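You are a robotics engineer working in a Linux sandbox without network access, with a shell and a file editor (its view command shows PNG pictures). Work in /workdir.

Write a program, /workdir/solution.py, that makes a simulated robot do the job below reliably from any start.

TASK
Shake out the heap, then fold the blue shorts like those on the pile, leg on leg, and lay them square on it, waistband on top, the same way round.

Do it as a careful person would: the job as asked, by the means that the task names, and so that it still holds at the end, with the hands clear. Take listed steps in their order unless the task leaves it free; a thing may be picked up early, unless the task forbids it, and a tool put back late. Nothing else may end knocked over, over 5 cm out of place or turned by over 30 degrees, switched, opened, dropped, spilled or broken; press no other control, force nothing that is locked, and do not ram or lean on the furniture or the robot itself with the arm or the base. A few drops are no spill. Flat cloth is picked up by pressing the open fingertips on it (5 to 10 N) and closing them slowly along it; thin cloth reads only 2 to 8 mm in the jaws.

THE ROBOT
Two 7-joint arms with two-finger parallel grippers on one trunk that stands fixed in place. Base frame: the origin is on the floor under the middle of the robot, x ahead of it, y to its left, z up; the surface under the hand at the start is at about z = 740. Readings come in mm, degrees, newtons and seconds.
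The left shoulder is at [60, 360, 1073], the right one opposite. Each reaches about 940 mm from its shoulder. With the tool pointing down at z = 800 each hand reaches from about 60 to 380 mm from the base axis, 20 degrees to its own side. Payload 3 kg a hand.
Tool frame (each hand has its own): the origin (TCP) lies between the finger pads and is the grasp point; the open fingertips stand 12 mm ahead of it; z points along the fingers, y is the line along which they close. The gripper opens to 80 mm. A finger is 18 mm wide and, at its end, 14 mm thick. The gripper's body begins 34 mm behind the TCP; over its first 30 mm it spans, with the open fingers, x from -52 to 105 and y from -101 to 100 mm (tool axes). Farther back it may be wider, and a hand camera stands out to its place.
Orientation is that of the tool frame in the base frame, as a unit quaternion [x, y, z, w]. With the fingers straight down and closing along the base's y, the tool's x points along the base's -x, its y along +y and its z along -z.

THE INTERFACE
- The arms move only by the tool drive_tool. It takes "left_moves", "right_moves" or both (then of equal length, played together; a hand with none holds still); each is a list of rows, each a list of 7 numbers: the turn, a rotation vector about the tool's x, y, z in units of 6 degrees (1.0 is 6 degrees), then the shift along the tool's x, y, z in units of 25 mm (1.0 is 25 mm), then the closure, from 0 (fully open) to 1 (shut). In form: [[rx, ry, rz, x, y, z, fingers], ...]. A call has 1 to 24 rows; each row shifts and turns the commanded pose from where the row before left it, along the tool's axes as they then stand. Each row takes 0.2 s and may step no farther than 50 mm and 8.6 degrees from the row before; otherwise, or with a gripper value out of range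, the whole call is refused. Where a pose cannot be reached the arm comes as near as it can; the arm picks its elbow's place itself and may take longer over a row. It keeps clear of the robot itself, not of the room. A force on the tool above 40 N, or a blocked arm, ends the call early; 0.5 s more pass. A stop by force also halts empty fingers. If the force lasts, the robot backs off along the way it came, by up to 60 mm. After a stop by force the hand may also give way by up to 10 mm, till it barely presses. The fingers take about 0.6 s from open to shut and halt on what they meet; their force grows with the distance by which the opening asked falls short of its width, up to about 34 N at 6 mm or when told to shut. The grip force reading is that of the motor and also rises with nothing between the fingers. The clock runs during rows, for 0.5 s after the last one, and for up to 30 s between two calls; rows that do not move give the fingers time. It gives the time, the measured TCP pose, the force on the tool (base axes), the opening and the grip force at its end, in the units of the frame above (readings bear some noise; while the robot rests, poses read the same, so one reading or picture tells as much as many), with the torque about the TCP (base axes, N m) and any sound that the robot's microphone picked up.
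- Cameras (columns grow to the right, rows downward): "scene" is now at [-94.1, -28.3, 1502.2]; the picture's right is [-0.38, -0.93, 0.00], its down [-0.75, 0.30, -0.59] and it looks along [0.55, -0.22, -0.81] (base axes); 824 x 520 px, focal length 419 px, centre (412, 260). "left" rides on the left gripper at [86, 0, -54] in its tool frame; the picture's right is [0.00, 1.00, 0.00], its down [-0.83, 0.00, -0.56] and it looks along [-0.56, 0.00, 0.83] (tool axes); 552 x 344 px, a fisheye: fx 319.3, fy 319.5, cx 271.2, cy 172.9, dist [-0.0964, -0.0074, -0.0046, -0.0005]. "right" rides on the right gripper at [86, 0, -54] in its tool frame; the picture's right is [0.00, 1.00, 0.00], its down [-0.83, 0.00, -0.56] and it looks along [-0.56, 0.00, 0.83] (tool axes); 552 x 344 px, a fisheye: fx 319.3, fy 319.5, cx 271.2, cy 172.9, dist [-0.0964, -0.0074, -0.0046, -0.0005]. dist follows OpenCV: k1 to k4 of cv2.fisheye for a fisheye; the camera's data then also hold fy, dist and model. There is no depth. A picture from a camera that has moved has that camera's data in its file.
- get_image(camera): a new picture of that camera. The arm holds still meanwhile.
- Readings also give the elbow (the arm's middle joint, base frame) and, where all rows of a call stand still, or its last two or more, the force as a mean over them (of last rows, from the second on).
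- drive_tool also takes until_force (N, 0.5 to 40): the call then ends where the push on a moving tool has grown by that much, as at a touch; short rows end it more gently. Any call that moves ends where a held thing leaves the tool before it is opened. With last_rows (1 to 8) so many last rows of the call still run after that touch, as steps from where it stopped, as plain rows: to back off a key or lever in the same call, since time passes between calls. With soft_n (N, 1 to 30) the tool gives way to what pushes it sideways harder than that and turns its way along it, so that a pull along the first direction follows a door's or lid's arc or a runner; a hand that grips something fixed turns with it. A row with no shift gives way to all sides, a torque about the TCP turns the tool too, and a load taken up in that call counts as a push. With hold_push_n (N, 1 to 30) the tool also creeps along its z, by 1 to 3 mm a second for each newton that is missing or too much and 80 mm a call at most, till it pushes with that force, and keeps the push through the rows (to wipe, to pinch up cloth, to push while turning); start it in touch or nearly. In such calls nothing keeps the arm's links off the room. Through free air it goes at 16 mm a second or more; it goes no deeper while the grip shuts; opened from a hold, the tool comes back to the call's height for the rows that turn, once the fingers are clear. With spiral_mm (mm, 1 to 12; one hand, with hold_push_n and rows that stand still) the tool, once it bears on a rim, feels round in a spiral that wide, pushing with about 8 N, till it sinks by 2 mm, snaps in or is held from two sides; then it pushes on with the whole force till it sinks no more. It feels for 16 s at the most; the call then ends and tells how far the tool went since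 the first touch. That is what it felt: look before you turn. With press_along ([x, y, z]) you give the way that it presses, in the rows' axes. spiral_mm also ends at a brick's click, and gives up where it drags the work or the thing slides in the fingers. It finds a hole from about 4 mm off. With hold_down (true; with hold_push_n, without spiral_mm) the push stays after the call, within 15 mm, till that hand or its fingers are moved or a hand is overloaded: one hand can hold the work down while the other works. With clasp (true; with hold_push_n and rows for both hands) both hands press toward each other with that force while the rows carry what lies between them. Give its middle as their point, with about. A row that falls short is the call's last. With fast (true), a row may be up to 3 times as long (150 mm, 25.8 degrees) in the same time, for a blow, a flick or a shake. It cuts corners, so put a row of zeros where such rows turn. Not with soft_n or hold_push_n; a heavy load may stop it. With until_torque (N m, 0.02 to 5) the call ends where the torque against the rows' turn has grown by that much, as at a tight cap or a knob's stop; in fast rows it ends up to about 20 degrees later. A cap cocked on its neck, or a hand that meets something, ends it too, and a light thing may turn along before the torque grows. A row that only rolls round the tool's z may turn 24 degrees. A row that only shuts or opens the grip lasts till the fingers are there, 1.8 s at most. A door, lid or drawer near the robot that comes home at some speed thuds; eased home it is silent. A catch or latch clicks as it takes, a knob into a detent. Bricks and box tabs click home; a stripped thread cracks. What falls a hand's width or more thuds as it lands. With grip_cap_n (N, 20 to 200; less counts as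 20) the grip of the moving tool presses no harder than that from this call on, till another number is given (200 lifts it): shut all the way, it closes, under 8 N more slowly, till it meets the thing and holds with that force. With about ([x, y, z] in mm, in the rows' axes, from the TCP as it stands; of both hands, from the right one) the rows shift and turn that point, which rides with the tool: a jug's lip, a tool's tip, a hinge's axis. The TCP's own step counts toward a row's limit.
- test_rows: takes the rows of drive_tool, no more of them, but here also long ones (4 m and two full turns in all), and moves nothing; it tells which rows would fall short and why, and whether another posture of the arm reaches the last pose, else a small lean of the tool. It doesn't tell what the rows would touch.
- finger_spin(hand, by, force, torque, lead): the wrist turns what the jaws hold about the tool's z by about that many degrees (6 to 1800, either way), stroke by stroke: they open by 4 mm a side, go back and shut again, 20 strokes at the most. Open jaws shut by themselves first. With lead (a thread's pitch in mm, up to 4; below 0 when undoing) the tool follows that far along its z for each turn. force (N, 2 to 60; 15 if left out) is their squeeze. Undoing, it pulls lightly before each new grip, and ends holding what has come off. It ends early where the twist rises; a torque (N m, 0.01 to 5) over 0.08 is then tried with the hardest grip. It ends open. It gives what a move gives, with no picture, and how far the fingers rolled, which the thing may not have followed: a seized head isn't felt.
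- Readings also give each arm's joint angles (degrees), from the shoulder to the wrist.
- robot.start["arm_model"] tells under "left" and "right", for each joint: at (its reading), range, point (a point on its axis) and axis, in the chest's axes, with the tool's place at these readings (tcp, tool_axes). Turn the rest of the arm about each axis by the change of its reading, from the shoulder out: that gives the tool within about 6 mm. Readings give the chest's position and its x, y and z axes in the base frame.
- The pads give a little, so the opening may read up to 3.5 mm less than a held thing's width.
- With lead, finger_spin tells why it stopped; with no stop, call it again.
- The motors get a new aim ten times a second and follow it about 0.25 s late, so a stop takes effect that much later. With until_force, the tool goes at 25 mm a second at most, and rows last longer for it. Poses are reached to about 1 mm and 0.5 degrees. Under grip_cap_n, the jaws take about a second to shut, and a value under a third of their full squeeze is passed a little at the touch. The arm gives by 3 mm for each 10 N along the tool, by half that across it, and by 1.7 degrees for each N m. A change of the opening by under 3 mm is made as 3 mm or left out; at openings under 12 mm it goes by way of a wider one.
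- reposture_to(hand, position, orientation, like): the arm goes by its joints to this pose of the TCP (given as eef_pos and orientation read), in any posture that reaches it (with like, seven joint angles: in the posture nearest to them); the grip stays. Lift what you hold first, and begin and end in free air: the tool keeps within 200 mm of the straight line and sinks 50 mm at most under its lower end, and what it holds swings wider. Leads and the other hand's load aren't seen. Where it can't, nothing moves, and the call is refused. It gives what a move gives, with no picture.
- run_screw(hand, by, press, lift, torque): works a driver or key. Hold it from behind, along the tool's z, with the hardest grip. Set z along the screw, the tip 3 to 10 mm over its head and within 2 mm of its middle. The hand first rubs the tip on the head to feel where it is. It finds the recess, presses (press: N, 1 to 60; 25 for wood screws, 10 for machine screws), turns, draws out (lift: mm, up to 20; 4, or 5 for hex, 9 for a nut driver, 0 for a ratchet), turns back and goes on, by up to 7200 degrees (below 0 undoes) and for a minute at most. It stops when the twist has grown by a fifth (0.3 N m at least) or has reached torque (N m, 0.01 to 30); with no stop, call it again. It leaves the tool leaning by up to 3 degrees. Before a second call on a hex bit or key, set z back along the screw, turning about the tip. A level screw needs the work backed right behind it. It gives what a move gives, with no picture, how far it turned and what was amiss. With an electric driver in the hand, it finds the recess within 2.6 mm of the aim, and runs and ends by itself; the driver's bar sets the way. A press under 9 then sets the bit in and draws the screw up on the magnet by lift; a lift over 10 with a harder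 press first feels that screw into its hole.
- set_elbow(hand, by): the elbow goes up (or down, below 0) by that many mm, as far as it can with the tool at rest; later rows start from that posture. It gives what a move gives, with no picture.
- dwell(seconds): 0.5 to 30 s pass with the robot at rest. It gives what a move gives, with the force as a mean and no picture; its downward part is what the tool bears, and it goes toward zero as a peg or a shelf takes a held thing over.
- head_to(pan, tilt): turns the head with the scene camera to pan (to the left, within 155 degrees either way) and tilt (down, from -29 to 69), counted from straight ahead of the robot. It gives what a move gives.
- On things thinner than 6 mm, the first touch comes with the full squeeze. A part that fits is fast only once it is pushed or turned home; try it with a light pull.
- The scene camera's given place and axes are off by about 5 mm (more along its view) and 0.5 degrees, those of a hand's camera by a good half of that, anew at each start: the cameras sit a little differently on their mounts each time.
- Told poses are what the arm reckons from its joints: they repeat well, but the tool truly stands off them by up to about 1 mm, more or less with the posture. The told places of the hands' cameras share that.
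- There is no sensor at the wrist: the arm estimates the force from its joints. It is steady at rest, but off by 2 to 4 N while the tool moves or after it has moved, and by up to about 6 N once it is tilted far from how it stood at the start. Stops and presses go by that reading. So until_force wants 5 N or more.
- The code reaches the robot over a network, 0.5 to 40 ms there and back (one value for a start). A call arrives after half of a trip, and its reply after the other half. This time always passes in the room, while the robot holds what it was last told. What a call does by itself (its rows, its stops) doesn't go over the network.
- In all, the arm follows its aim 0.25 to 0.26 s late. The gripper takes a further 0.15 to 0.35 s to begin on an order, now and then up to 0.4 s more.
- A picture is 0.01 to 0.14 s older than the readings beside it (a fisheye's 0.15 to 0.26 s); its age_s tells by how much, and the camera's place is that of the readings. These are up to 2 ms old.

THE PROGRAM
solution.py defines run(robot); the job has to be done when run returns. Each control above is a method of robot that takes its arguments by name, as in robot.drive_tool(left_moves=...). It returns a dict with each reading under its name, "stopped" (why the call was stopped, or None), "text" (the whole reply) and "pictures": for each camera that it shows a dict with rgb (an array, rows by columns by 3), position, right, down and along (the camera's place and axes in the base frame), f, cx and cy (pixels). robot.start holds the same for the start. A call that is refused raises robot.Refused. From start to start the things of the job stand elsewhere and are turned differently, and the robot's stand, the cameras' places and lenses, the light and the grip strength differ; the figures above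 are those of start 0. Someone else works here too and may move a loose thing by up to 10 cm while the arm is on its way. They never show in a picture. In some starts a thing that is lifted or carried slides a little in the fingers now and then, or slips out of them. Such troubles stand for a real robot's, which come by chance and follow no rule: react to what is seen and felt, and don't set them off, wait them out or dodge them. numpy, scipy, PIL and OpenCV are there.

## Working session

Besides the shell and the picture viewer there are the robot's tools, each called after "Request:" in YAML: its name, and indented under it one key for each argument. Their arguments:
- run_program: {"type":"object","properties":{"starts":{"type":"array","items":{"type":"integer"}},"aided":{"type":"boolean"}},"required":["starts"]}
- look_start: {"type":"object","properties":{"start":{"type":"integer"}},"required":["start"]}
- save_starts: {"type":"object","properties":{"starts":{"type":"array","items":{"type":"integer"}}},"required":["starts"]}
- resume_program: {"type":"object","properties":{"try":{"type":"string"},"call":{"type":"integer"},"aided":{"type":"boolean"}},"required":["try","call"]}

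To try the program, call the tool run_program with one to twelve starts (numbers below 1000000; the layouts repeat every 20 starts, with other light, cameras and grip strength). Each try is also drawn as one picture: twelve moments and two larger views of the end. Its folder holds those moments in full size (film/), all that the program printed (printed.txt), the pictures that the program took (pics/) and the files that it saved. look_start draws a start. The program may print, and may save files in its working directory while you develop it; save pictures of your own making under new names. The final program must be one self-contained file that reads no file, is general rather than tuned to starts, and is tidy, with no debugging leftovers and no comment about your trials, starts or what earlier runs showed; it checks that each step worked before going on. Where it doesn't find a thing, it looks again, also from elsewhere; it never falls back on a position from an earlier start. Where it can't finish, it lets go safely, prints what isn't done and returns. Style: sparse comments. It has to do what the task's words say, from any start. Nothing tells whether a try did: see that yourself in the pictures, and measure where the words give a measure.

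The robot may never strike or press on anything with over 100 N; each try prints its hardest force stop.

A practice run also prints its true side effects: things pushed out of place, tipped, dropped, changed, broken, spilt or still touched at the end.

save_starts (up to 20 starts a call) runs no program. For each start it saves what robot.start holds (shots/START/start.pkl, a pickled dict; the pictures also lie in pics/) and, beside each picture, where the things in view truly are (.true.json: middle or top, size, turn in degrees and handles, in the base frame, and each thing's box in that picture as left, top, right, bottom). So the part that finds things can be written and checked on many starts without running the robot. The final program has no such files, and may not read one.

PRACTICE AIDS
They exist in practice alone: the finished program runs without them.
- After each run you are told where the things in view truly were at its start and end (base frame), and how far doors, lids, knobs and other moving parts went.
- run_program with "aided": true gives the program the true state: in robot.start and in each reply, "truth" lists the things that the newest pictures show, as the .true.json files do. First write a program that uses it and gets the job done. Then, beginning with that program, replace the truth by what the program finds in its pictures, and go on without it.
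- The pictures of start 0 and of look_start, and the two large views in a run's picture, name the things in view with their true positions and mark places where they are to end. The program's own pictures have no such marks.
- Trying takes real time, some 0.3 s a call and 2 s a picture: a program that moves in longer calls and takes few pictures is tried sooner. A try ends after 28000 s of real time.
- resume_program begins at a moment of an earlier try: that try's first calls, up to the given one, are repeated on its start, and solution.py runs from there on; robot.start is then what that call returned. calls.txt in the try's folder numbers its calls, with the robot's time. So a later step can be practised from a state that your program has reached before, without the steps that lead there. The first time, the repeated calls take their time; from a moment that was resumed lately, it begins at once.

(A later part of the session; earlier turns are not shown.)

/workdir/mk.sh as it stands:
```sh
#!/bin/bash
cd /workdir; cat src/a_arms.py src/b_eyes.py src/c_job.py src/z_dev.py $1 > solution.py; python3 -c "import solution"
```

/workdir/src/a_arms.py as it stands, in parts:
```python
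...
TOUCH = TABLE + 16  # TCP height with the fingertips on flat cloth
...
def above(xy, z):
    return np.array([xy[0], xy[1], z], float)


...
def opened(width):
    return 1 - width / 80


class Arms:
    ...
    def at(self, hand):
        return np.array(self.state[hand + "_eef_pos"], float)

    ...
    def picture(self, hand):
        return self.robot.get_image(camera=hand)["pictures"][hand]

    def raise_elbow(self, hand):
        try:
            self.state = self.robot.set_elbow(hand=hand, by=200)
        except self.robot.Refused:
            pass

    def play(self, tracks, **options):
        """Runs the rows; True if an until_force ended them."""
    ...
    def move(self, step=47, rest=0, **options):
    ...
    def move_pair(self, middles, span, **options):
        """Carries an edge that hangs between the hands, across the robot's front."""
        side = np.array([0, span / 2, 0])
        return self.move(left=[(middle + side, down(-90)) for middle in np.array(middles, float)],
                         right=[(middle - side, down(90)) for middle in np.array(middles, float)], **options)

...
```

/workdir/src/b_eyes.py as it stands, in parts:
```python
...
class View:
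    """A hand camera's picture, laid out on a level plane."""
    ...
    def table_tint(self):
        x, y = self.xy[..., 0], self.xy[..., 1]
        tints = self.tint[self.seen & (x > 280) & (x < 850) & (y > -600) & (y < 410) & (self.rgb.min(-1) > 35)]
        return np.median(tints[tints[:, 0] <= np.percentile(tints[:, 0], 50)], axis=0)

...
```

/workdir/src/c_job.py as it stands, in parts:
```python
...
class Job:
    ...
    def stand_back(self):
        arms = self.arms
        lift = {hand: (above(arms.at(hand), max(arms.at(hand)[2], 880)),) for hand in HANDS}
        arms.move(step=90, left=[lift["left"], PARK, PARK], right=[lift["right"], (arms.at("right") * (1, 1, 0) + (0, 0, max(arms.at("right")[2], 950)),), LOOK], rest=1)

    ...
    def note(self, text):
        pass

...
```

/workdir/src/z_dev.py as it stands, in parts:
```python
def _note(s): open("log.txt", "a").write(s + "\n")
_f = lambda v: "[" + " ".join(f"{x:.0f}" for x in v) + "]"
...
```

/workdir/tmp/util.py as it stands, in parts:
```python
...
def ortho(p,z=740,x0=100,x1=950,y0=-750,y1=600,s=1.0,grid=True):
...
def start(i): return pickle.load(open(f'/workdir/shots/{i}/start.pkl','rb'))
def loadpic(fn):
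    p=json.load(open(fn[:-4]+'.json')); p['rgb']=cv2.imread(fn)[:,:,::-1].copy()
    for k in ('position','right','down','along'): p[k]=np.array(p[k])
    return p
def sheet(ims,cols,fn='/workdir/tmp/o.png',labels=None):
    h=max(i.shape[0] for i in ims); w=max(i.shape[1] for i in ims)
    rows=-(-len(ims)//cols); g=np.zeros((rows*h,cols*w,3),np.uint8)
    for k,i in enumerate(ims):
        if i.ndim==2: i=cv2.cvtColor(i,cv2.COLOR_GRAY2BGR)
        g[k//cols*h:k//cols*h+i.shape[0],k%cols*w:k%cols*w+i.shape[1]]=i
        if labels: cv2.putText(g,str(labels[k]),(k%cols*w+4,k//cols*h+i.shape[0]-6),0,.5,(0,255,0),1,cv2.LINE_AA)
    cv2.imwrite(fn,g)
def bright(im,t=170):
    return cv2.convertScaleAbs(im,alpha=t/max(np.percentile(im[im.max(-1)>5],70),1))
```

```bash
cd /workdir/runs; ls -l --time-style=full-iso ../solution.py | cut -c30-; for s in 0 1 3 5 8 13 14; do echo "== $s"; sed -E 's/ F\[[^]]*\]//g; s/\| \[.*\] o/| o/' 014_start$s/log.txt | cut -c1-175; done
```

```text
3 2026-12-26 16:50:12.114134895 +0000 ../solution.py
== 0
look t=2 n=3 L[390 230 1131] w80.0 R[319 -300 1250] w80.0 | o0.18 top839
pinch t=12 n=7 L[390 230 1131] w80.0 R[457 -171 779] w7.8 | o0.19 top820 R=h0+66
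trail 265 [ 602. -324.] t=26 n=13 L[335 -105 1100] w80.0 R[740 -551 951] w7.4 | o0.22 top977 R=w1+112
pinch t=35 n=19 L[390 230 1129] w80.0 R[615 -329 757] w1.5 | o0.27 top831 R=h0+21
trail 545 [ 358. -158.] t=49 n=25 L[336 -105 1099] w80.0 R[740 -546 948] w1.5 | o0.41 top944 R=h0+73
pinch t=59 n=29 L[360 -159 754] w3.2 R[740 -546 948] w1.5 | o0.4 top944 L=h1+3 R=h0+73
span 540 t=62 n=31 L[498 -12 1310] w3.2 R[500 -549 1311] w1.5 | o0.17 top1321 L=h1+4 R=h0+73
look t=83 n=38 L[390 230 1129] w80.0 R[320 -300 1250] w79.4 | o0.71 top777
pinch t=91 n=44 L[309 -185 759] w2.7 R[341 -476 756] w1.5 | o0.72 top777 L=w1+26 R=w0+21
span 288 t=95 n=46 L[499 -136 1310] w1.7 R[499 -425 1310] w1.5 | o0.14 top1307 L=w1+18 R=w0+27
SETBACK a move was refused: row 5 steps farther than a row can; nothing moved goal [778 -155 765] [779 -444 765] t=105 n=50 L[734 -155 765] w15.6 R[734 -444 765] w15.6 | o0.83
look t=112 n=53 L[386 228 1123] w80.0 R[322 -298 1251] w79.8 | o0.83 top789
pinch t=118 n=57 L[386 228 1122] w80.0 R[602 -380 777] w0.0 | o0.83 top789
look t=122 n=60 L[390 230 1131] w80.0 R[319 -298 1250] w79.6 | o0.83 top789
pinch t=131 n=64 L[390 230 1131] w80.0 R[600 -378 754] w0.0 | o0.83 top789
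== 1
look t=2 n=3 L[390 230 1130] w80.0 R[320 -301 1250] w80.0 | o0.18 top855
pinch t=12 n=7 L[390 230 1130] w80.0 R[453 -187 782] w9.0 | o0.18 top823 R=h0+86
trail 358 [ 470. -312.] t=26 n=13 L[336 -105 1101] w80.0 R[738 -550 949] w8.5 | o0.27 top967 R=w1+132
pinch t=36 n=19 L[389 230 1129] w80.0 R[470 -313 758] w0.0 | o0.32 top809
pinch t=42 n=23 L[389 230 1129] w80.0 R[478 -320 755] w0.0 | o0.32 top809
pinch t=52 n=27 L[389 230 1129] w80.0 R[487 -331 755] w0.5 | o0.32 top809
look t=57 n=31 L[390 230 1130] w80.0 R[321 -300 1250] w80.0 | o0.32 top809
pinch t=65 n=35 L[390 230 1130] w80.0 R[727 -549 779] w15.8 | o0.31 top807 R=w0+45
trail 262 [ 533. -393.] t=80 n=41 L[336 -105 1098] w80.0 R[741 -552 952] w14.0 | o0.26 top979 R=w0+138
pinch t=89 n=47 L[390 230 1129] w80.0 R[535 -380 756] w1.8 | o0.31 top825 R=h0+21
trail 558 [ 288. -220.] t=103 n=53 L[335 -105 1100] w80.0 R[738 -551 948] w1.8 | o0.4 top943 R=h0+26
pinch t=108 n=57 L[285 -224 761] w2.5 R[738 -550 949] w1.8 | o0.4 top943 L=h1+51 R=h0+25
span 540 t=112 n=59 L[500 -10 1310] w2.2 R[501 -550 1310] w1.8 | o0.18 top1312 L=w1+141 R=h0+28
look t=131 n=66 L[389 229 1129] w79.5 R[319 -299 1248] w79.8 | o0.54 top792
pinch t=140 n=72 L[441 -232 758] w2.8 R[736 -576 755] w0.0 | o0.55 top782 L=w0+36
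pinch t=146 n=76 L[441 -232 758] w2.8 R[734 -562 756] w2.5 | o0.54 top782 L=w0+36 R=h0+26
   note t=150.7 ["stopped in row 5 (right hand): the force on the tool changed by as much as was asked; the commanded pose now lies on the row's line, as far along as the tool
span 450 t=151 n=79 L[499 -49 1311] w2.8 R[500 -509 1312] w2.5 | o0.17 top1314 L=w0+53 R=h0+45
look t=166 n=86 L[390 230 1130] w80.0 R[320 -300 1250] w80.0 | o0.76 top785
== 3
look t=2 n=3 L[390 230 1129] w80.0 R[319 -300 1250] w80.0 | o0.18 top839
pinch t=12 n=7 L[390 230 1130] w80.0 R[464 -184 778] w6.3 | o0.19 top822 R=h0+54
trail 258 [ 622. -320.] t=25 n=13 L[336 -105 1100] w80.0 R[741 -548 949] w6.1 | o0.2 top975 R=w1+115
pinch t=34 n=19 L[390 230 1130] w80.0 R[640 -325 763] w4.8 | o0.25 top838 R=h0+38
trail 567 [ 367. -123.] t=48 n=25 L[336 -105 1100] w80.0 R[742 -549 951] w4.6 | o0.37 top957 R=h0+38
pinch t=53 n=29 L[372 -126 756] w2.3 R[742 -549 951] w4.6 | o0.37 top957 L=h1+11 R=h0+38
span 540 t=56 n=31 L[501 -11 1310] w2.3 R[500 -550 1309] w4.6 | o0.13 top1315 L=h1+10 R=h0+39
look t=74 n=38 L[390 231 1128] w79.8 R[317 -302 1248] w79.8 | o0.65 top773
pinch t=83 n=44 L[307 -188 756] w2.3 R[769 -595 757] w2.1 | o0.65 top775 L=w1+4 R=h0+17
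span 540 t=86 n=46 L[500 -10 1310] w2.1 R[498 -550 1308] w2.1 | o0.21 top1307 L=w1+4 R=h0+17
look t=104 n=53 L[390 231 1129] w79.8 R[321 -299 1250] w80.0 | o0.54 top796
pinch t=110 n=57 L[390 231 1130] w79.8 R[581 -128 776] w0.0 | o0.54 top796
look t=114 n=60 L[390 230 1130] w79.8 R[321 -300 1250] w79.6 | o0.54 top796
pinch t=120 n=64 L[390 230 1130] w79.8 R[579 -131 771] w0.0 | o0.54 top796
== 5
look t=2 n=3 L[390 230 1130] w80.1 R[319 -300 1250] w80.1 | o0.18 top855
pinch t=10 n=7 L[390 230 1130] w80.1 R[476 -195 788] w11.4 | o0.17 top816 R=h0+54
trail 238 [ 654. -328.] t=23 n=13 L[336 -105 1099] w80.1 R[741 -550 950] w10.5 | o0.17 top973 R=w1+173
pinch t=31 n=19 L[390 230 1130] w80.1 R[655 -320 756] w2.1 | o0.21 top829 R=h0+17
trail 560 [ 402. -105.] t=45 n=25 L[335 -105 1100] w80.1 R[742 -549 951] w2.1 | o0.34 top949 R=h0+20
pinch t=50 n=29 L[403 -104 756] w2.7 R[742 -549 951] w2.1 | o0.34 top950 L=w1+8 R=h0+20
span 540 t=54 n=31 L[498 -10 1310] w2.7 R[500 -549 1310] w2.1 | o0.22 top1310 L=w1+8 R=h0+20
look t=74 n=38 L[390 228 1132] w79.5 R[320 -300 1252] w80.1 | o0.57 top776
pinch t=82 n=44 L[298 -104 755] w2.4 R[751 -577 758] w1.8 | o0.59 top774 L=h1+7 R=h0+13
span 540 t=86 n=46 L[500 -10 1311] w2.4 R[498 -551 1310] w1.8 | o0.18 top1322 L=h1+7 R=h0+13
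look t=102 n=53 L[389 230 1127] w80.1 R[321 -300 1250] w79.8 | o0.6 top773
pinch t=110 n=59 L[352 -103 759] w4.2 R[360 -454 759] w3.6 | o0.58 top773 L=w1+49 R=w0+48
span 347 t=114 n=61 L[501 -107 1310] w4.2 R[498 -453 1310] w3.6 | o0.13 top1311 L=w1+72 R=w0+70
done t=136 n=68 L[390 232 1124] w80.1 R[318 -299 1246] w79.8 | o0.79 top769
== 8
look t=2 n=3 L[390 230 1129] w79.9 R[319 -300 1250] w79.9 | o0.18 top855
pinch t=10 n=7 L[389 230 1130] w79.9 R[478 -202 788] w11.9 | o0.17 top820 R=h0+53
trail 231 [ 677. -329.] t=23 n=13 L[335 -105 1101] w79.9 R[738 -551 950] w10.2 | o0.18 top978 R=w1+191
pinch t=32 n=19 L[390 230 1130] w79.9 R[672 -328 755] w0.0 | o0.23 top826
pinch t=37 n=23 L[390 230 1130] w79.9 R[679 -339 757] w2.0 | o0.24 top825 R=h0+38
trail 440 [ 474. -200.] t=52 n=29 L[334 -104 1100] w79.9 R[740 -551 950] w2.4 | o0.29 top961 R=h0+24
pinch t=58 n=33 L[476 -197 757] w2.0 R[739 -550 951] w2.4 | o0.29 top961 L=w1+15 R=h0+25
span 540 t=64 n=36 L[500 -10 1310] w1.7 R[500 -550 1310] w2.4 | o0.27 top1322 L=w1+14 R=h0+21
look t=79 n=43 L[389 230 1130] w79.9 R[319 -299 1250] w79.9 | o0.6 top797
pinch t=88 n=49 L[300 -214 755] w1.4 R[771 -575 757] w3.1 | o0.64 top780 L=h1+18 R=h0+16
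span 540 t=92 n=51 L[499 -10 1311] w1.4 R[498 -549 1309] w3.1 | o0.18 top1315 L=h1+36 R=h0+28
look t=107 n=58 L[388 230 1128] w79.9 R[319 -303 1250] w79.9 | o0.65 top780
pinch t=119 n=64 L[326 -175 760] w3.1 R[385 -477 755] w0.0 | o0.65 top779 L=w1+27
pinch t=126 n=68 L[326 -175 760] w3.1 R[404 -474 756] w0.0 | o0.64 top779 L=w1+27
pinch t=133 n=72 L[326 -174 760] w2.7 R[408 -471 756] w0.0 | o0.64 top779 L=w1+26
look t=143 n=77 L[391 229 1131] w79.9 R[320 -299 1250] w79.9 | o0.53 top780
pinch t=150 n=81 L[391 229 1131] w79.9 R[516 -174 776] w0.0 | o0.53 top780
== 13
look t=3 n=3 L[390 230 1130] w79.9 R[320 -300 1250] w79.9 | o0.18 top839
pinch t=11 n=7 L[390 230 1129] w79.9 R[465 -166 782] w9.9 | o0.19 top821 R=h0+84
trail 285 [ 529. -359.] t=25 n=13 L[336 -105 1100] w79.9 R[741 -550 951] w9.7 | o0.21 top978 R=w1+108
pinch t=35 n=19 L[392 228 1131] w79.9 R[537 -363 757] w2.8 | o0.25 top830 R=h0+19
trail 552 [ 311. -203.] t=50 n=25 L[334 -104 1101] w79.9 R[740 -550 949] w2.7 | o0.41 top948 R=h0+28
pinch t=56 n=29 L[308 -208 756] w0.8 R[740 -550 950] w2.7 | o0.41 top948 R=h0+28
pinch t=62 n=33 L[329 -226 757] w3.1 R[740 -550 950] w2.7 | o0.41 top948 L=h1+14 R=h0+29
span 540 t=65 n=35 L[501 -10 1308] w3.1 R[498 -551 1308] w2.8 | o0.19 top1310 L=h1+14 R=h0+22
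look t=81 n=42 L[390 231 1130] w79.7 R[319 -298 1247] w79.9 | o0.65 top789
pinch t=89 n=48 L[382 -180 758] w1.8 R[392 -434 760] w2.0 | o0.66 top789 L=w1+23 R=w0+32
span 255 t=94 n=50 L[501 -154 1310] w1.8 R[500 -406 1310] w1.8 | o0.17 top1305 L=w1+24 R=w0+37
SETBACK a move was refused: row 1 steps farther than a row can; nothing moved goal [733 -174 764] [735 -428 764] t=104 n=53 L[733 -174 764] w1.7 R[735 -428 764] w1.8 | o0.67 t
look t=114 n=58 L[388 230 1130] w79.9 R[320 -300 1252] w79.9 | o0.53 top795
pinch t=124 n=62 L[387 230 1130] w79.9 R[528 -221 759] w2.9 | o0.53 top793 R=w1+77
trail 422 [ 522. -190.] t=137 n=68 L[335 -105 1099] w79.9 R[742 -550 951] w2.9 | o0.31 top956 R=w1+107
pinch t=146 n=74 L[391 230 1130] w79.9 R[530 -183 758] w2.5 | o0.37 top804 R=h0+22
trail 542 [ 404. -127.] t=160 n=80 L[334 -105 1099] w79.9 R[741 -552 952] w2.5 | o0.35 top954 R=h0+43
pinch t=166 n=84 L[407 -130 754] w2.9 R[741 -551 952] w2.5 | o0.36 top955 L=h1+4 R=h0+44
span 540 t=169 n=86 L[499 -11 1311] w2.9 R[500 -547 1309] w2.5 | o0.17 top1318 L=h1+3 R=h0+51
look t=190 n=93 L[388 229 1129] w79.9 R[320 -298 1250] w79.9 | o0.68 top778
pinch t=198 n=99 L[312 -166 756] w2.0 R[337 -459 758] w1.7 | o0.68 top778 L=w1+22 R=w0+23
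span 290 t=201 n=101 L[498 -136 1310] w2.0 R[500 -425 1310] w1.7 | o0.17 top1310 L=w1+18 R=w0+33
SETBACK a move was refused: row 6 steps farther than a row can; nothing moved goal [778 -159 763] [778 -441 763] t=213 n=105 L[734 -159 763] w15.8 R[733 -441 763] w15.8 | o0.7
== 14
look t=3 n=3 L[389 230 1130] w79.9 R[320 -300 1250] w79.9 | o0.18 top855
pinch t=10 n=7 L[390 229 1130] w79.9 R[474 -200 790] w18.2 | o0.17 top825 R=h0+57
trail 204 [ 611. -391.] t=24 n=13 L[336 -105 1101] w79.9 R[739 -550 950] w13.2 | o0.17 top980 R=w1+179
pinch t=33 n=19 L[392 230 1130] w79.9 R[609 -374 756] w2.4 | o0.22 top830 R=h0+23
trail 576 [ 350. -124.] t=47 n=25 L[334 -105 1100] w79.9 R[737 -550 948] w2.6 | o0.42 top944 R=h0+28
pinch t=52 n=29 L[349 -126 758] w3.1 R[738 -550 949] w2.6 | o0.42 top944 L=h1+66 R=h0+28
span 540 t=56 n=31 L[501 -10 1309] w2.6 R[500 -549 1310] w2.4 | o0.18 top1313 L=h1+73 R=h0+17
look t=72 n=38 L[389 230 1130] w79.7 R[320 -300 1250] w79.9 | o0.72 top781
look t=74 n=41 L[390 230 1130] w79.7 R[320 -300 1250] w79.9 | o0.72 top781
pinch t=81 n=45 L[390 230 1130] w79.7 R[531 -154 778] w0.0 | o0.72 top781
look t=84 n=48 L[390 230 1130] w79.7 R[320 -299 1249] w79.9 | o0.72 top781
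pinch t=90 n=52 L[390 230 1130] w79.7 R[527 -156 777] w0.0 | o0.72 top781
```

```bash
cd /workdir/tmp; cat > looks.py <<'EOF'
import sys,glob
from util import *
ims=[];lb=[]
run=sys.argv[1]; starts=sys.argv[2].split(',') if len(sys.argv)>2 and sys.argv[2] else [d.split('start')[1] for d in sorted(glob.glob(f'/workdir/runs/{run}_*'))]
sel=sys.argv[3] if len(sys.argv)>3 else '1:'
for s in starts:
    prev=None; got=[]
    for f in sorted(glob.glob(f'/workdir/runs/{run}_start{s}/pics/*right.png')):
        p=loadpic(f)
        if p['position'][2]>1200 and p['position'][0]<300 and '/000' not in f:
            im=bright(ortho(p,745,230,850,-680,80,2.6,grid=False))
            if prev is not None and np.mean(np.abs(cv2.blur(im,(9,9)).astype(int)-cv2.blur(prev,(9,9)))>25)<.004: continue
            prev=im; got.append((im,f's{s} '+f[-13:-10]))
    for im,l in eval('got['+sel+']'): ims.append(im); lb.append(l)
sheet(ims,min(6,len(ims)),labels=lb)
EOF
python3 looks.py 014
```

```text
(no output)
```

View /workdir/tmp/o.png

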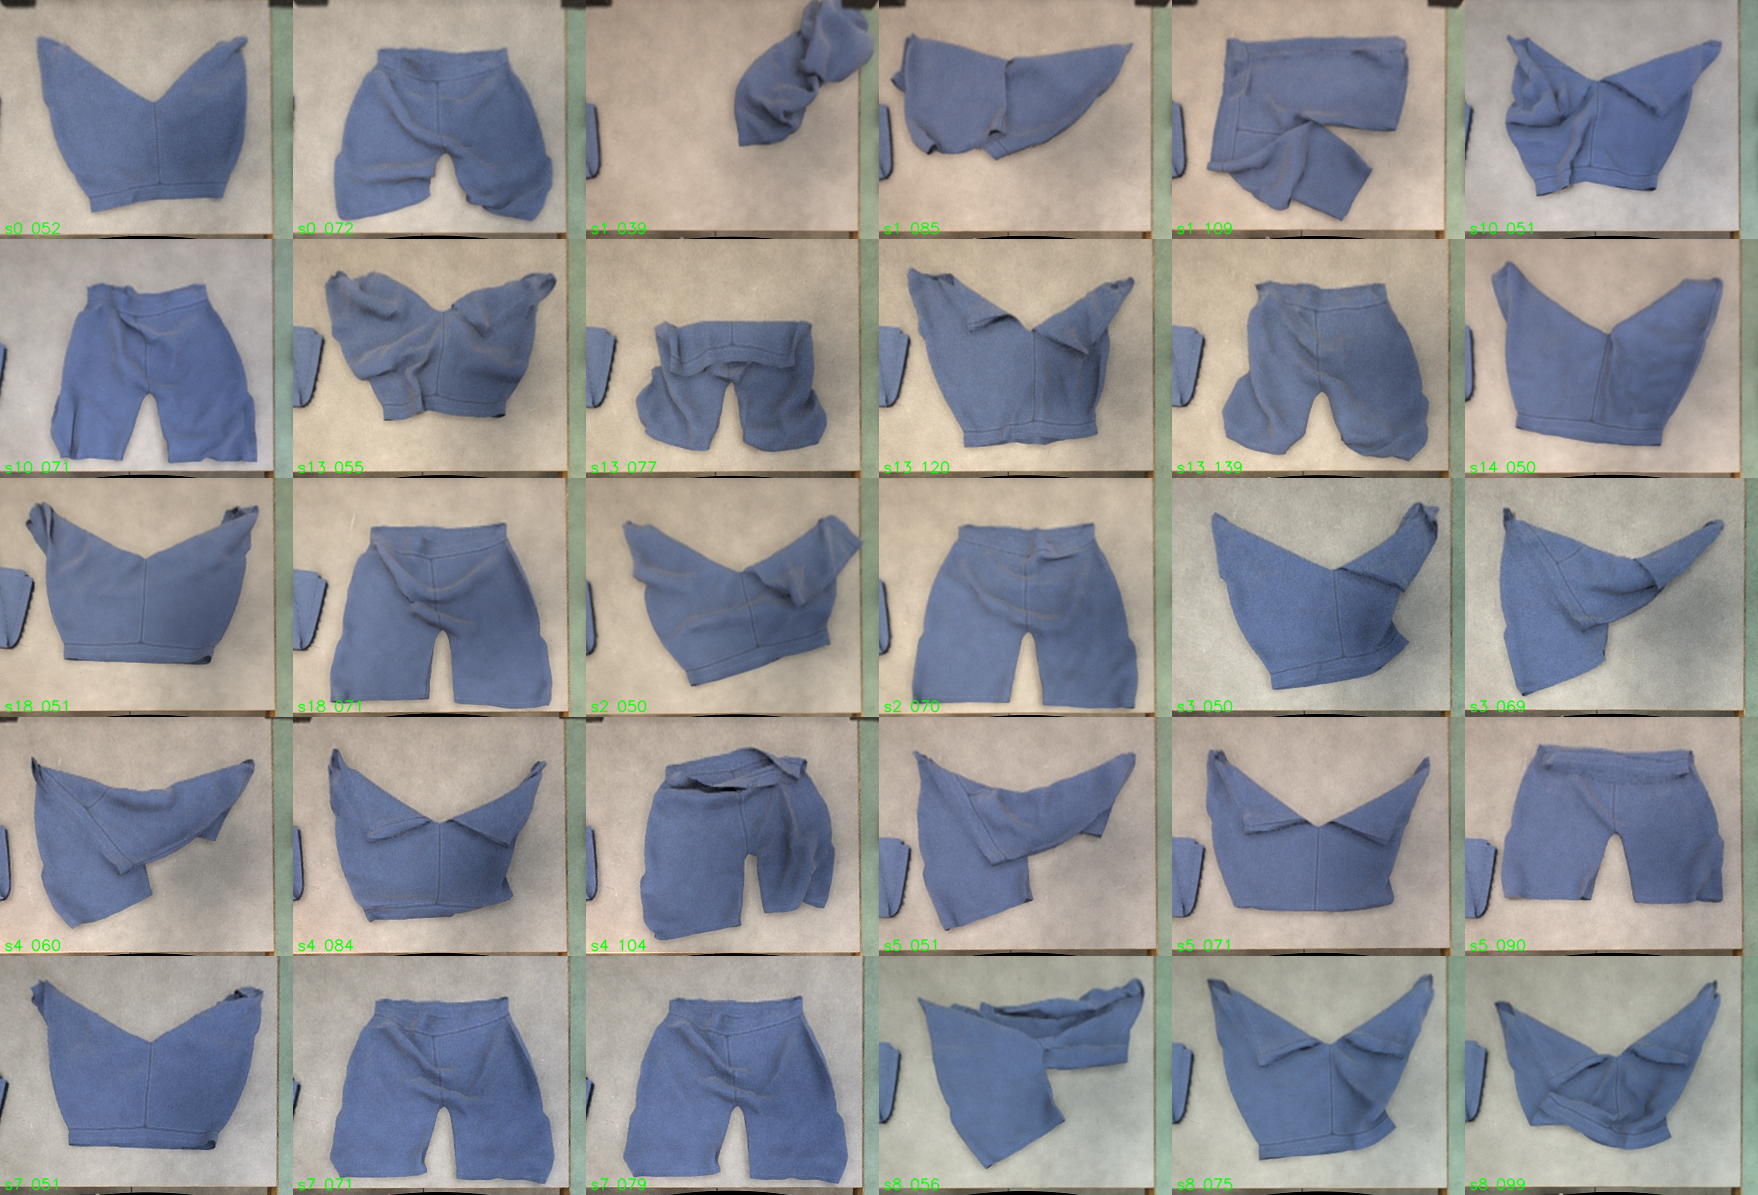

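```bash
cd /workdir/tmp; cat > pinches.py <<'EOF'
import sys,glob,re
from util import *
# close-ups before each pinch, with the TCP and the width caught
ims=[];lb=[]
run=sys.argv[1]; lim=float(sys.argv[3]) if len(sys.argv)>3 else 1.45
starts=sys.argv[2].split(',') if sys.argv[2] else [d.split('start')[1] for d in sorted(glob.glob(f'/workdir/runs/{run}_*'))]
tot=0
for s in starts:
    d=f'/workdir/runs/{run}_start{s}'
    calls=[l.split() for l in open(d+'/calls.txt') if l[0].isdigit()]
    gets=[int(c[0]) for c in calls if c[-1]=='get_image']
    fs=[f for f in sorted(glob.glob(d+'/pics/*.png')) if '/000' not in f]
    assert len(fs)==len(gets),(len(fs),len(gets))
    for l in open(d+'/log.txt'):
        if not l.startswith('pinch'): continue
        n=int(re.search(r'n=(\d+)',l)[1])
        for h,H in (('left','L'),('right','R')):
            m=re.search(H+r'\[(\S+) (\S+) (\S+)\] w(\S+)',l); x,y,z,w=map(float,m.groups())
            c=[f for f,g in zip(fs,gets) if n-4<=g<n and h in f]
            if not c or z>790: continue
            p=loadpic(c[-1])
            if p['position'][2]>950: continue
            tot+=1
            if w>lim: continue
            im=bright(ortho(p,744,x-70,x+70,y-70,y+70,.6,grid=False))
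            r=p['right'][:2]/np.linalg.norm(p['right'][:2]); t=np.array([-r[1],r[0]])
            P=lambda q:(int((70-q[1])/.6),int((70-q[0])/.6))
            for sg in (1,-1): cv2.polylines(im,[np.array([P(sg*r*a+t*b) for a,b in ((25,9),(39,9),(39,-9),(25,-9))])],True,(0,0,255),1)
            ims.append(im); lb.append(f's{s} n{n} {H} w{w} z{z:.0f}')
print(len(ims),'of',tot)
sheet(ims,min(7,len(ims)),labels=lb)
EOF
python3 pinches.py 014 "" 1.9
```

```text
25 of 67
```

View /workdir/tmp/o.png

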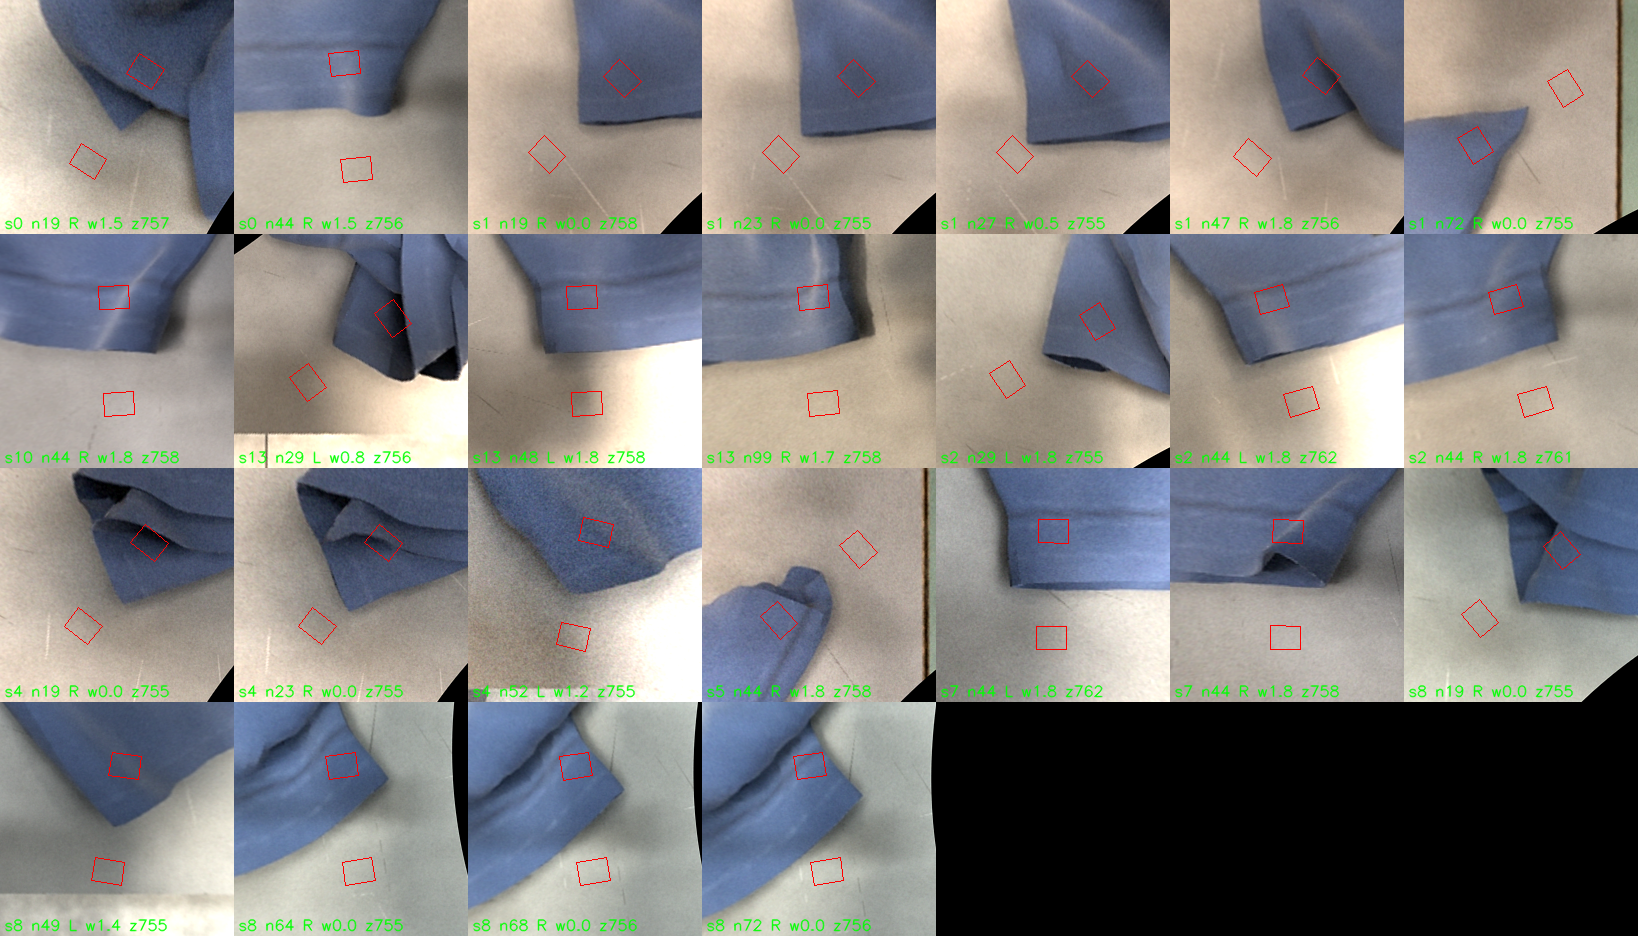

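```bash
cd /workdir; sed -n 15,22p runs/014_start1/calls.txt; cat > dev/x1.py <<'EOF'
def _experiment(robot):
    job = Job(robot); arms = job.arms
    job.tint["right"] = View(arms.picture("right"), box=(380, 460, -400, -240)).table_tint()
    frame = arms.frame("right"); p = np.array([470., -313])
    arms.closure["right"] = opened(50)
    arms.move(right=[(above(p, TOUCH + 50), frame), (above(p, TOUCH + 16),), (above(p, TOUCH + 5),)])
    job.note("down")
    for k in range(4):
        arms.play({"right": [(arms.at("right"), frame, opened(50))] * 2}, hold_push_n=7)
    arms.picture("right")
    for w in (42, 34, 26, 18):
        arms.play({"right": [(arms.at("right"), frame, opened(w))] * 2}, hold_push_n=7)
        arms.picture("right")
    arms.play({"right": [(arms.at("right"), frame, 1)]}, hold_push_n=7)
    arms.picture("right")
EOF
./mk.sh dev/x1.py
```

```text
15 31.6 s drive_tool
16 33.6 s drive_tool
17 33.6 s get_image
18 34.8 s drive_tool
19 36.5 s drive_tool
20 38.4 s drive_tool
21 38.4 s get_image
22 39.6 s drive_tool
```

Request:
resume_program:
  try: "014_start1"
  call: 17
  aided: true

```text
start 1: the program ran to its end; ended at 45 s after 17 calls; force stops 0; side effects: shorts is still touched; picture: runs/015_start1/film.png
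truly, at the start (base frame, mm): blue work shorts middle [444.0, -144.0, 773.0], its own corners (two of the hem, then the upper outer ends) [[398.0, -134.0, 741.0], [407.0, -263.0, 741.0], [512.0, -262.0, 745.0], [537.0, -114.0, 742.0]], the middle of its top edge [464.0, -220.0, 741.0], 18% lying open; folded work shorts middle [498.0, 197.0, 764.0], turned -79.0 degrees; folded work shorts middle [491.0, 199.0, 748.0], turned -81.0 degrees
truly, at the end (base frame, mm): blue work shorts middle [697.0, -508.0, 761.0], its own corners (two of the hem, then the upper outer ends) [[462.0, -319.0, 741.0], [784.0, -637.0, 741.0], [843.0, -573.0, 741.0], [704.0, -553.0, 741.0]], the middle of its top edge [788.0, -580.0, 747.0], 32% lying open; folded work shorts middle [498.0, 197.0, 764.0], turned -79.0 degrees; folded work shorts middle [491.0, 199.0, 748.0], turned -81.0 degrees
```

```bash
cd /workdir/tmp; sed -E 's/L\[[^]]*\] w[0-9.]* F\[[^]]*\]//' ../runs/015_start1/log.txt | cut -c1-150; python3 -c "
from util import *
import glob
fs=sorted(glob.glob('../runs/015_start1/pics/*.png'))[-6:]
sheet([bright(cv2.imread(f)[120:,100:452]) for f in fs],3)"
```

```text
down t=35 n=2  R[470 -313 761] w49.5 F[0 -0 1] | [468 -324 743] [784 -637 741] [843 -573 741] [704 -553 741] o0.32 top809
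pinch t=36 n=3  R[470 -313 757] w49.5 F[-1 -1 0] | [468 -324 742] [784 -637 741] [843 -573 741] [704 -553 741] o0.32 top809
pinch t=37 n=4  R[471 -313 754] w49.5 F[-3 -1 6] | [468 -324 742] [784 -637 741] [843 -573 741] [704 -553 741] o0.32 top809
pinch t=38 n=5  R[470 -313 754] w49.5 F[-2 -1 7] | [468 -324 742] [784 -637 741] [843 -573 741] [704 -553 741] o0.32 top809
pinch t=38 n=6  R[471 -313 754] w49.5 F[-2 -1 7] | [468 -324 742] [784 -637 741] [843 -573 741] [704 -553 741] o0.32 top809
pinch t=40 n=8  R[471 -313 754] w42.8 F[-0 -2 7] | [466 -322 742] [784 -637 741] [843 -573 741] [704 -553 741] o0.32 top809
pinch t=41 n=10  R[472 -313 754] w34.0 F[-1 -2 9] | [463 -319 742] [784 -637 741] [843 -573 741] [704 -553 741] o0.33 top809
pinch t=42 n=12  R[471 -313 754] w26.0 F[-1 -2 5] | [460 -317 742] [784 -637 741] [843 -573 741] [704 -553 741] o0.33 top809
pinch t=43 n=14  R[472 -313 754] w16.5 F[0 -2 7] | [461 -319 741] [784 -637 741] [843 -573 741] [704 -553 741] o0.33 top809
pinch t=45 n=16  R[472 -312 755] w2.5 F[-0 -1 6] | [462 -319 741] [784 -637 741] [843 -573 741] [704 -553 741] o0.32 top809 R=h0+18
```

View /workdir/tmp/o.png

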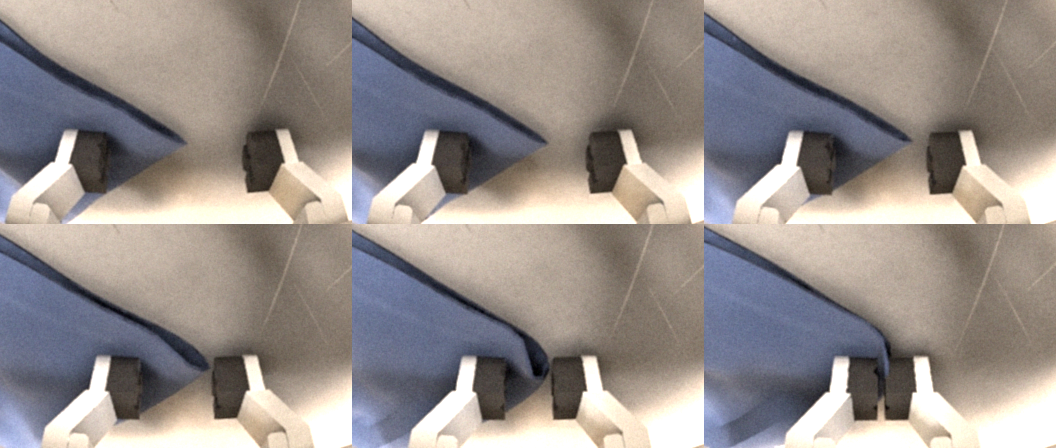

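```bash
cd /workdir; cat > dev/x2.py <<'EOF'
def _experiment(robot):
    job = Job(robot); arms = job.arms
    job.stand_back()
    for span in (340, 540):
      for yc in (-290, -240):
        for x, z in ((210, 1100), (170, 1100), (170, 1160)):
            try:
                arms.move_pair([(500, -280, 1310)], span, step=90)
                arms.raise_elbow("right"); arms.raise_elbow("left")
                arms.move_pair([(x, yc, 1300), (x, yc, z)], span)
                j = arms.state["right_joint angles"]
                _note(f"{span} {yc} {x} {z} ok {_f(j)} {_f(arms.frame('right')[:, 2] * 100)} {_f(arms.state['right_elbow'])}")
                arms.move_pair([(420, yc, 1000), (690, yc, 900)], span)
            except Setback as e:
                _note(f"{span} {yc} {x} {z} {e} {_f(arms.state['right_joint angles'])}")
EOF
./mk.sh dev/x2.py
```

```text
(no output)
```

Request:
run_program:
  starts: [0]

```text
start 0: the program ran to its end; ended at 133 s after 61 calls; force stops 0; side effects: none; picture: runs/016_start0/film.png
truly, at the start (base frame, mm): blue work shorts middle [463.0, -174.0, 774.0], its own corners (two of the hem, then the upper outer ends) [[484.0, -218.0, 741.0], [495.0, -106.0, 741.0], [501.0, -96.0, 766.0], [501.0, -213.0, 762.0]], the middle of its top edge [462.0, -91.0, 784.0], 18% lying open; folded work shorts middle [559.0, 233.0, 764.0], turned -88.0 degrees; folded work shorts middle [549.0, 229.0, 748.0], turned -90.0 degrees
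truly, at the end (base frame, mm): blue work shorts middle [463.0, -174.0, 774.0], its own corners (two of the hem, then the upper outer ends) [[484.0, -218.0, 741.0], [495.0, -106.0, 741.0], [501.0, -96.0, 766.0], [501.0, -213.0, 762.0]], the middle of its top edge [462.0, -91.0, 784.0], 18% lying open; folded work shorts middle [559.0, 233.0, 764.0], turned -88.0 degrees; folded work shorts middle [549.0, 229.0, 748.0], turned -90.0 degrees
```

```bash
cd /workdir; cut -c1-260 runs/016_start0/log.txt; python3 -c "
import pickle;s=pickle.load(open('shots/0/start.pkl','rb'));print([j['range'] for j in s['arm_model']['right']['joints']] if 'joints' in s['arm_model']['right'] else s['arm_model']['right'])" | cut -c1-600
```

```text
340 -290 210 1100 ok [6 -85 -25 165 -25 99 -90] [-1 1 -100] [-242 -428 1176]
340 -290 170 1100 ok [-8 -86 -20 166 -18 104 -103] [-7 6 -100] [-250 -344 1174]
340 -290 170 1160 ok [7 -89 -19 157 -20 111 -91] [0 0 -100] [-249 -424 1157]
340 -240 210 1100 ok [18 -86 -21 165 -19 103 -77] [-7 2 -100] [-225 -483 1174]
340 -240 170 1100 ok [-23 -84 -1 167 -0 106 -113] [-14 7 -99] [-221 -242 1191]
340 -240 170 1160 ok [-25 -86 0 160 0 107 -115] [0 0 -100] [-221 -228 1175]
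540 -290 210 1100 ok [-44 -60 -7 161 -7 78 -136] [0 -0 -100] [-115 -206 1302]
540 -290 170 1100 ok [-41 -68 -15 163 -14 84 -135] [-0 0 -100] [-151 -204 1268]
540 -290 170 1160 ok [-32 -68 -18 153 -16 93 -129] [-0 -0 -100] [-176 -243 1267]
540 -240 210 1100 ok [-21 -72 -17 164 -16 88 -116] [-0 1 -100] [-208 -283 1244]
540 -240 170 1100 ok [-18 -83 -23 165 -23 97 -113] [-0 0 -100] [-240 -299 1186]
540 -240 170 1160 ok [-4 -83 -23 155 -24 106 -104] [1 -0 -100] [-246 -371 1186]
{'at': [-0.89, -29.63, 1.22, 150.84, 0.59, 58.85, -0.14], 'range': [[-164.0, 164.0], [-99.0, 99.0], [-164.0, 164.0], [6.0, 174.0], [-164.0, 164.0], [-33.0, 179.0], [-209.0, 119.0]], 'point': [[60.0, -360.0, 0.0], [60.0, -360.0, 0.0], [-96.2, -357.6, 274.7], [-24.5, -356.9, 315.5], [346.7, -357.2, 187.0], [346.7, -357.2, 187.0], [434.5, -357.6, 79.9]], 'axis': [[0.0, 0.0, 1.0], [0.0156, 0.9999, 0.0], [-0.4944, 0.0077, 0.8692], [-0.003, 0.9999, -0.0106], [0.8553, -0.0029, -0.5181], [0.0023, 1.0, -0.0018], [-0.0011, -0.0018, -1.0]], 'slides': [False, False, False, False, False, False, False], 'tc
```

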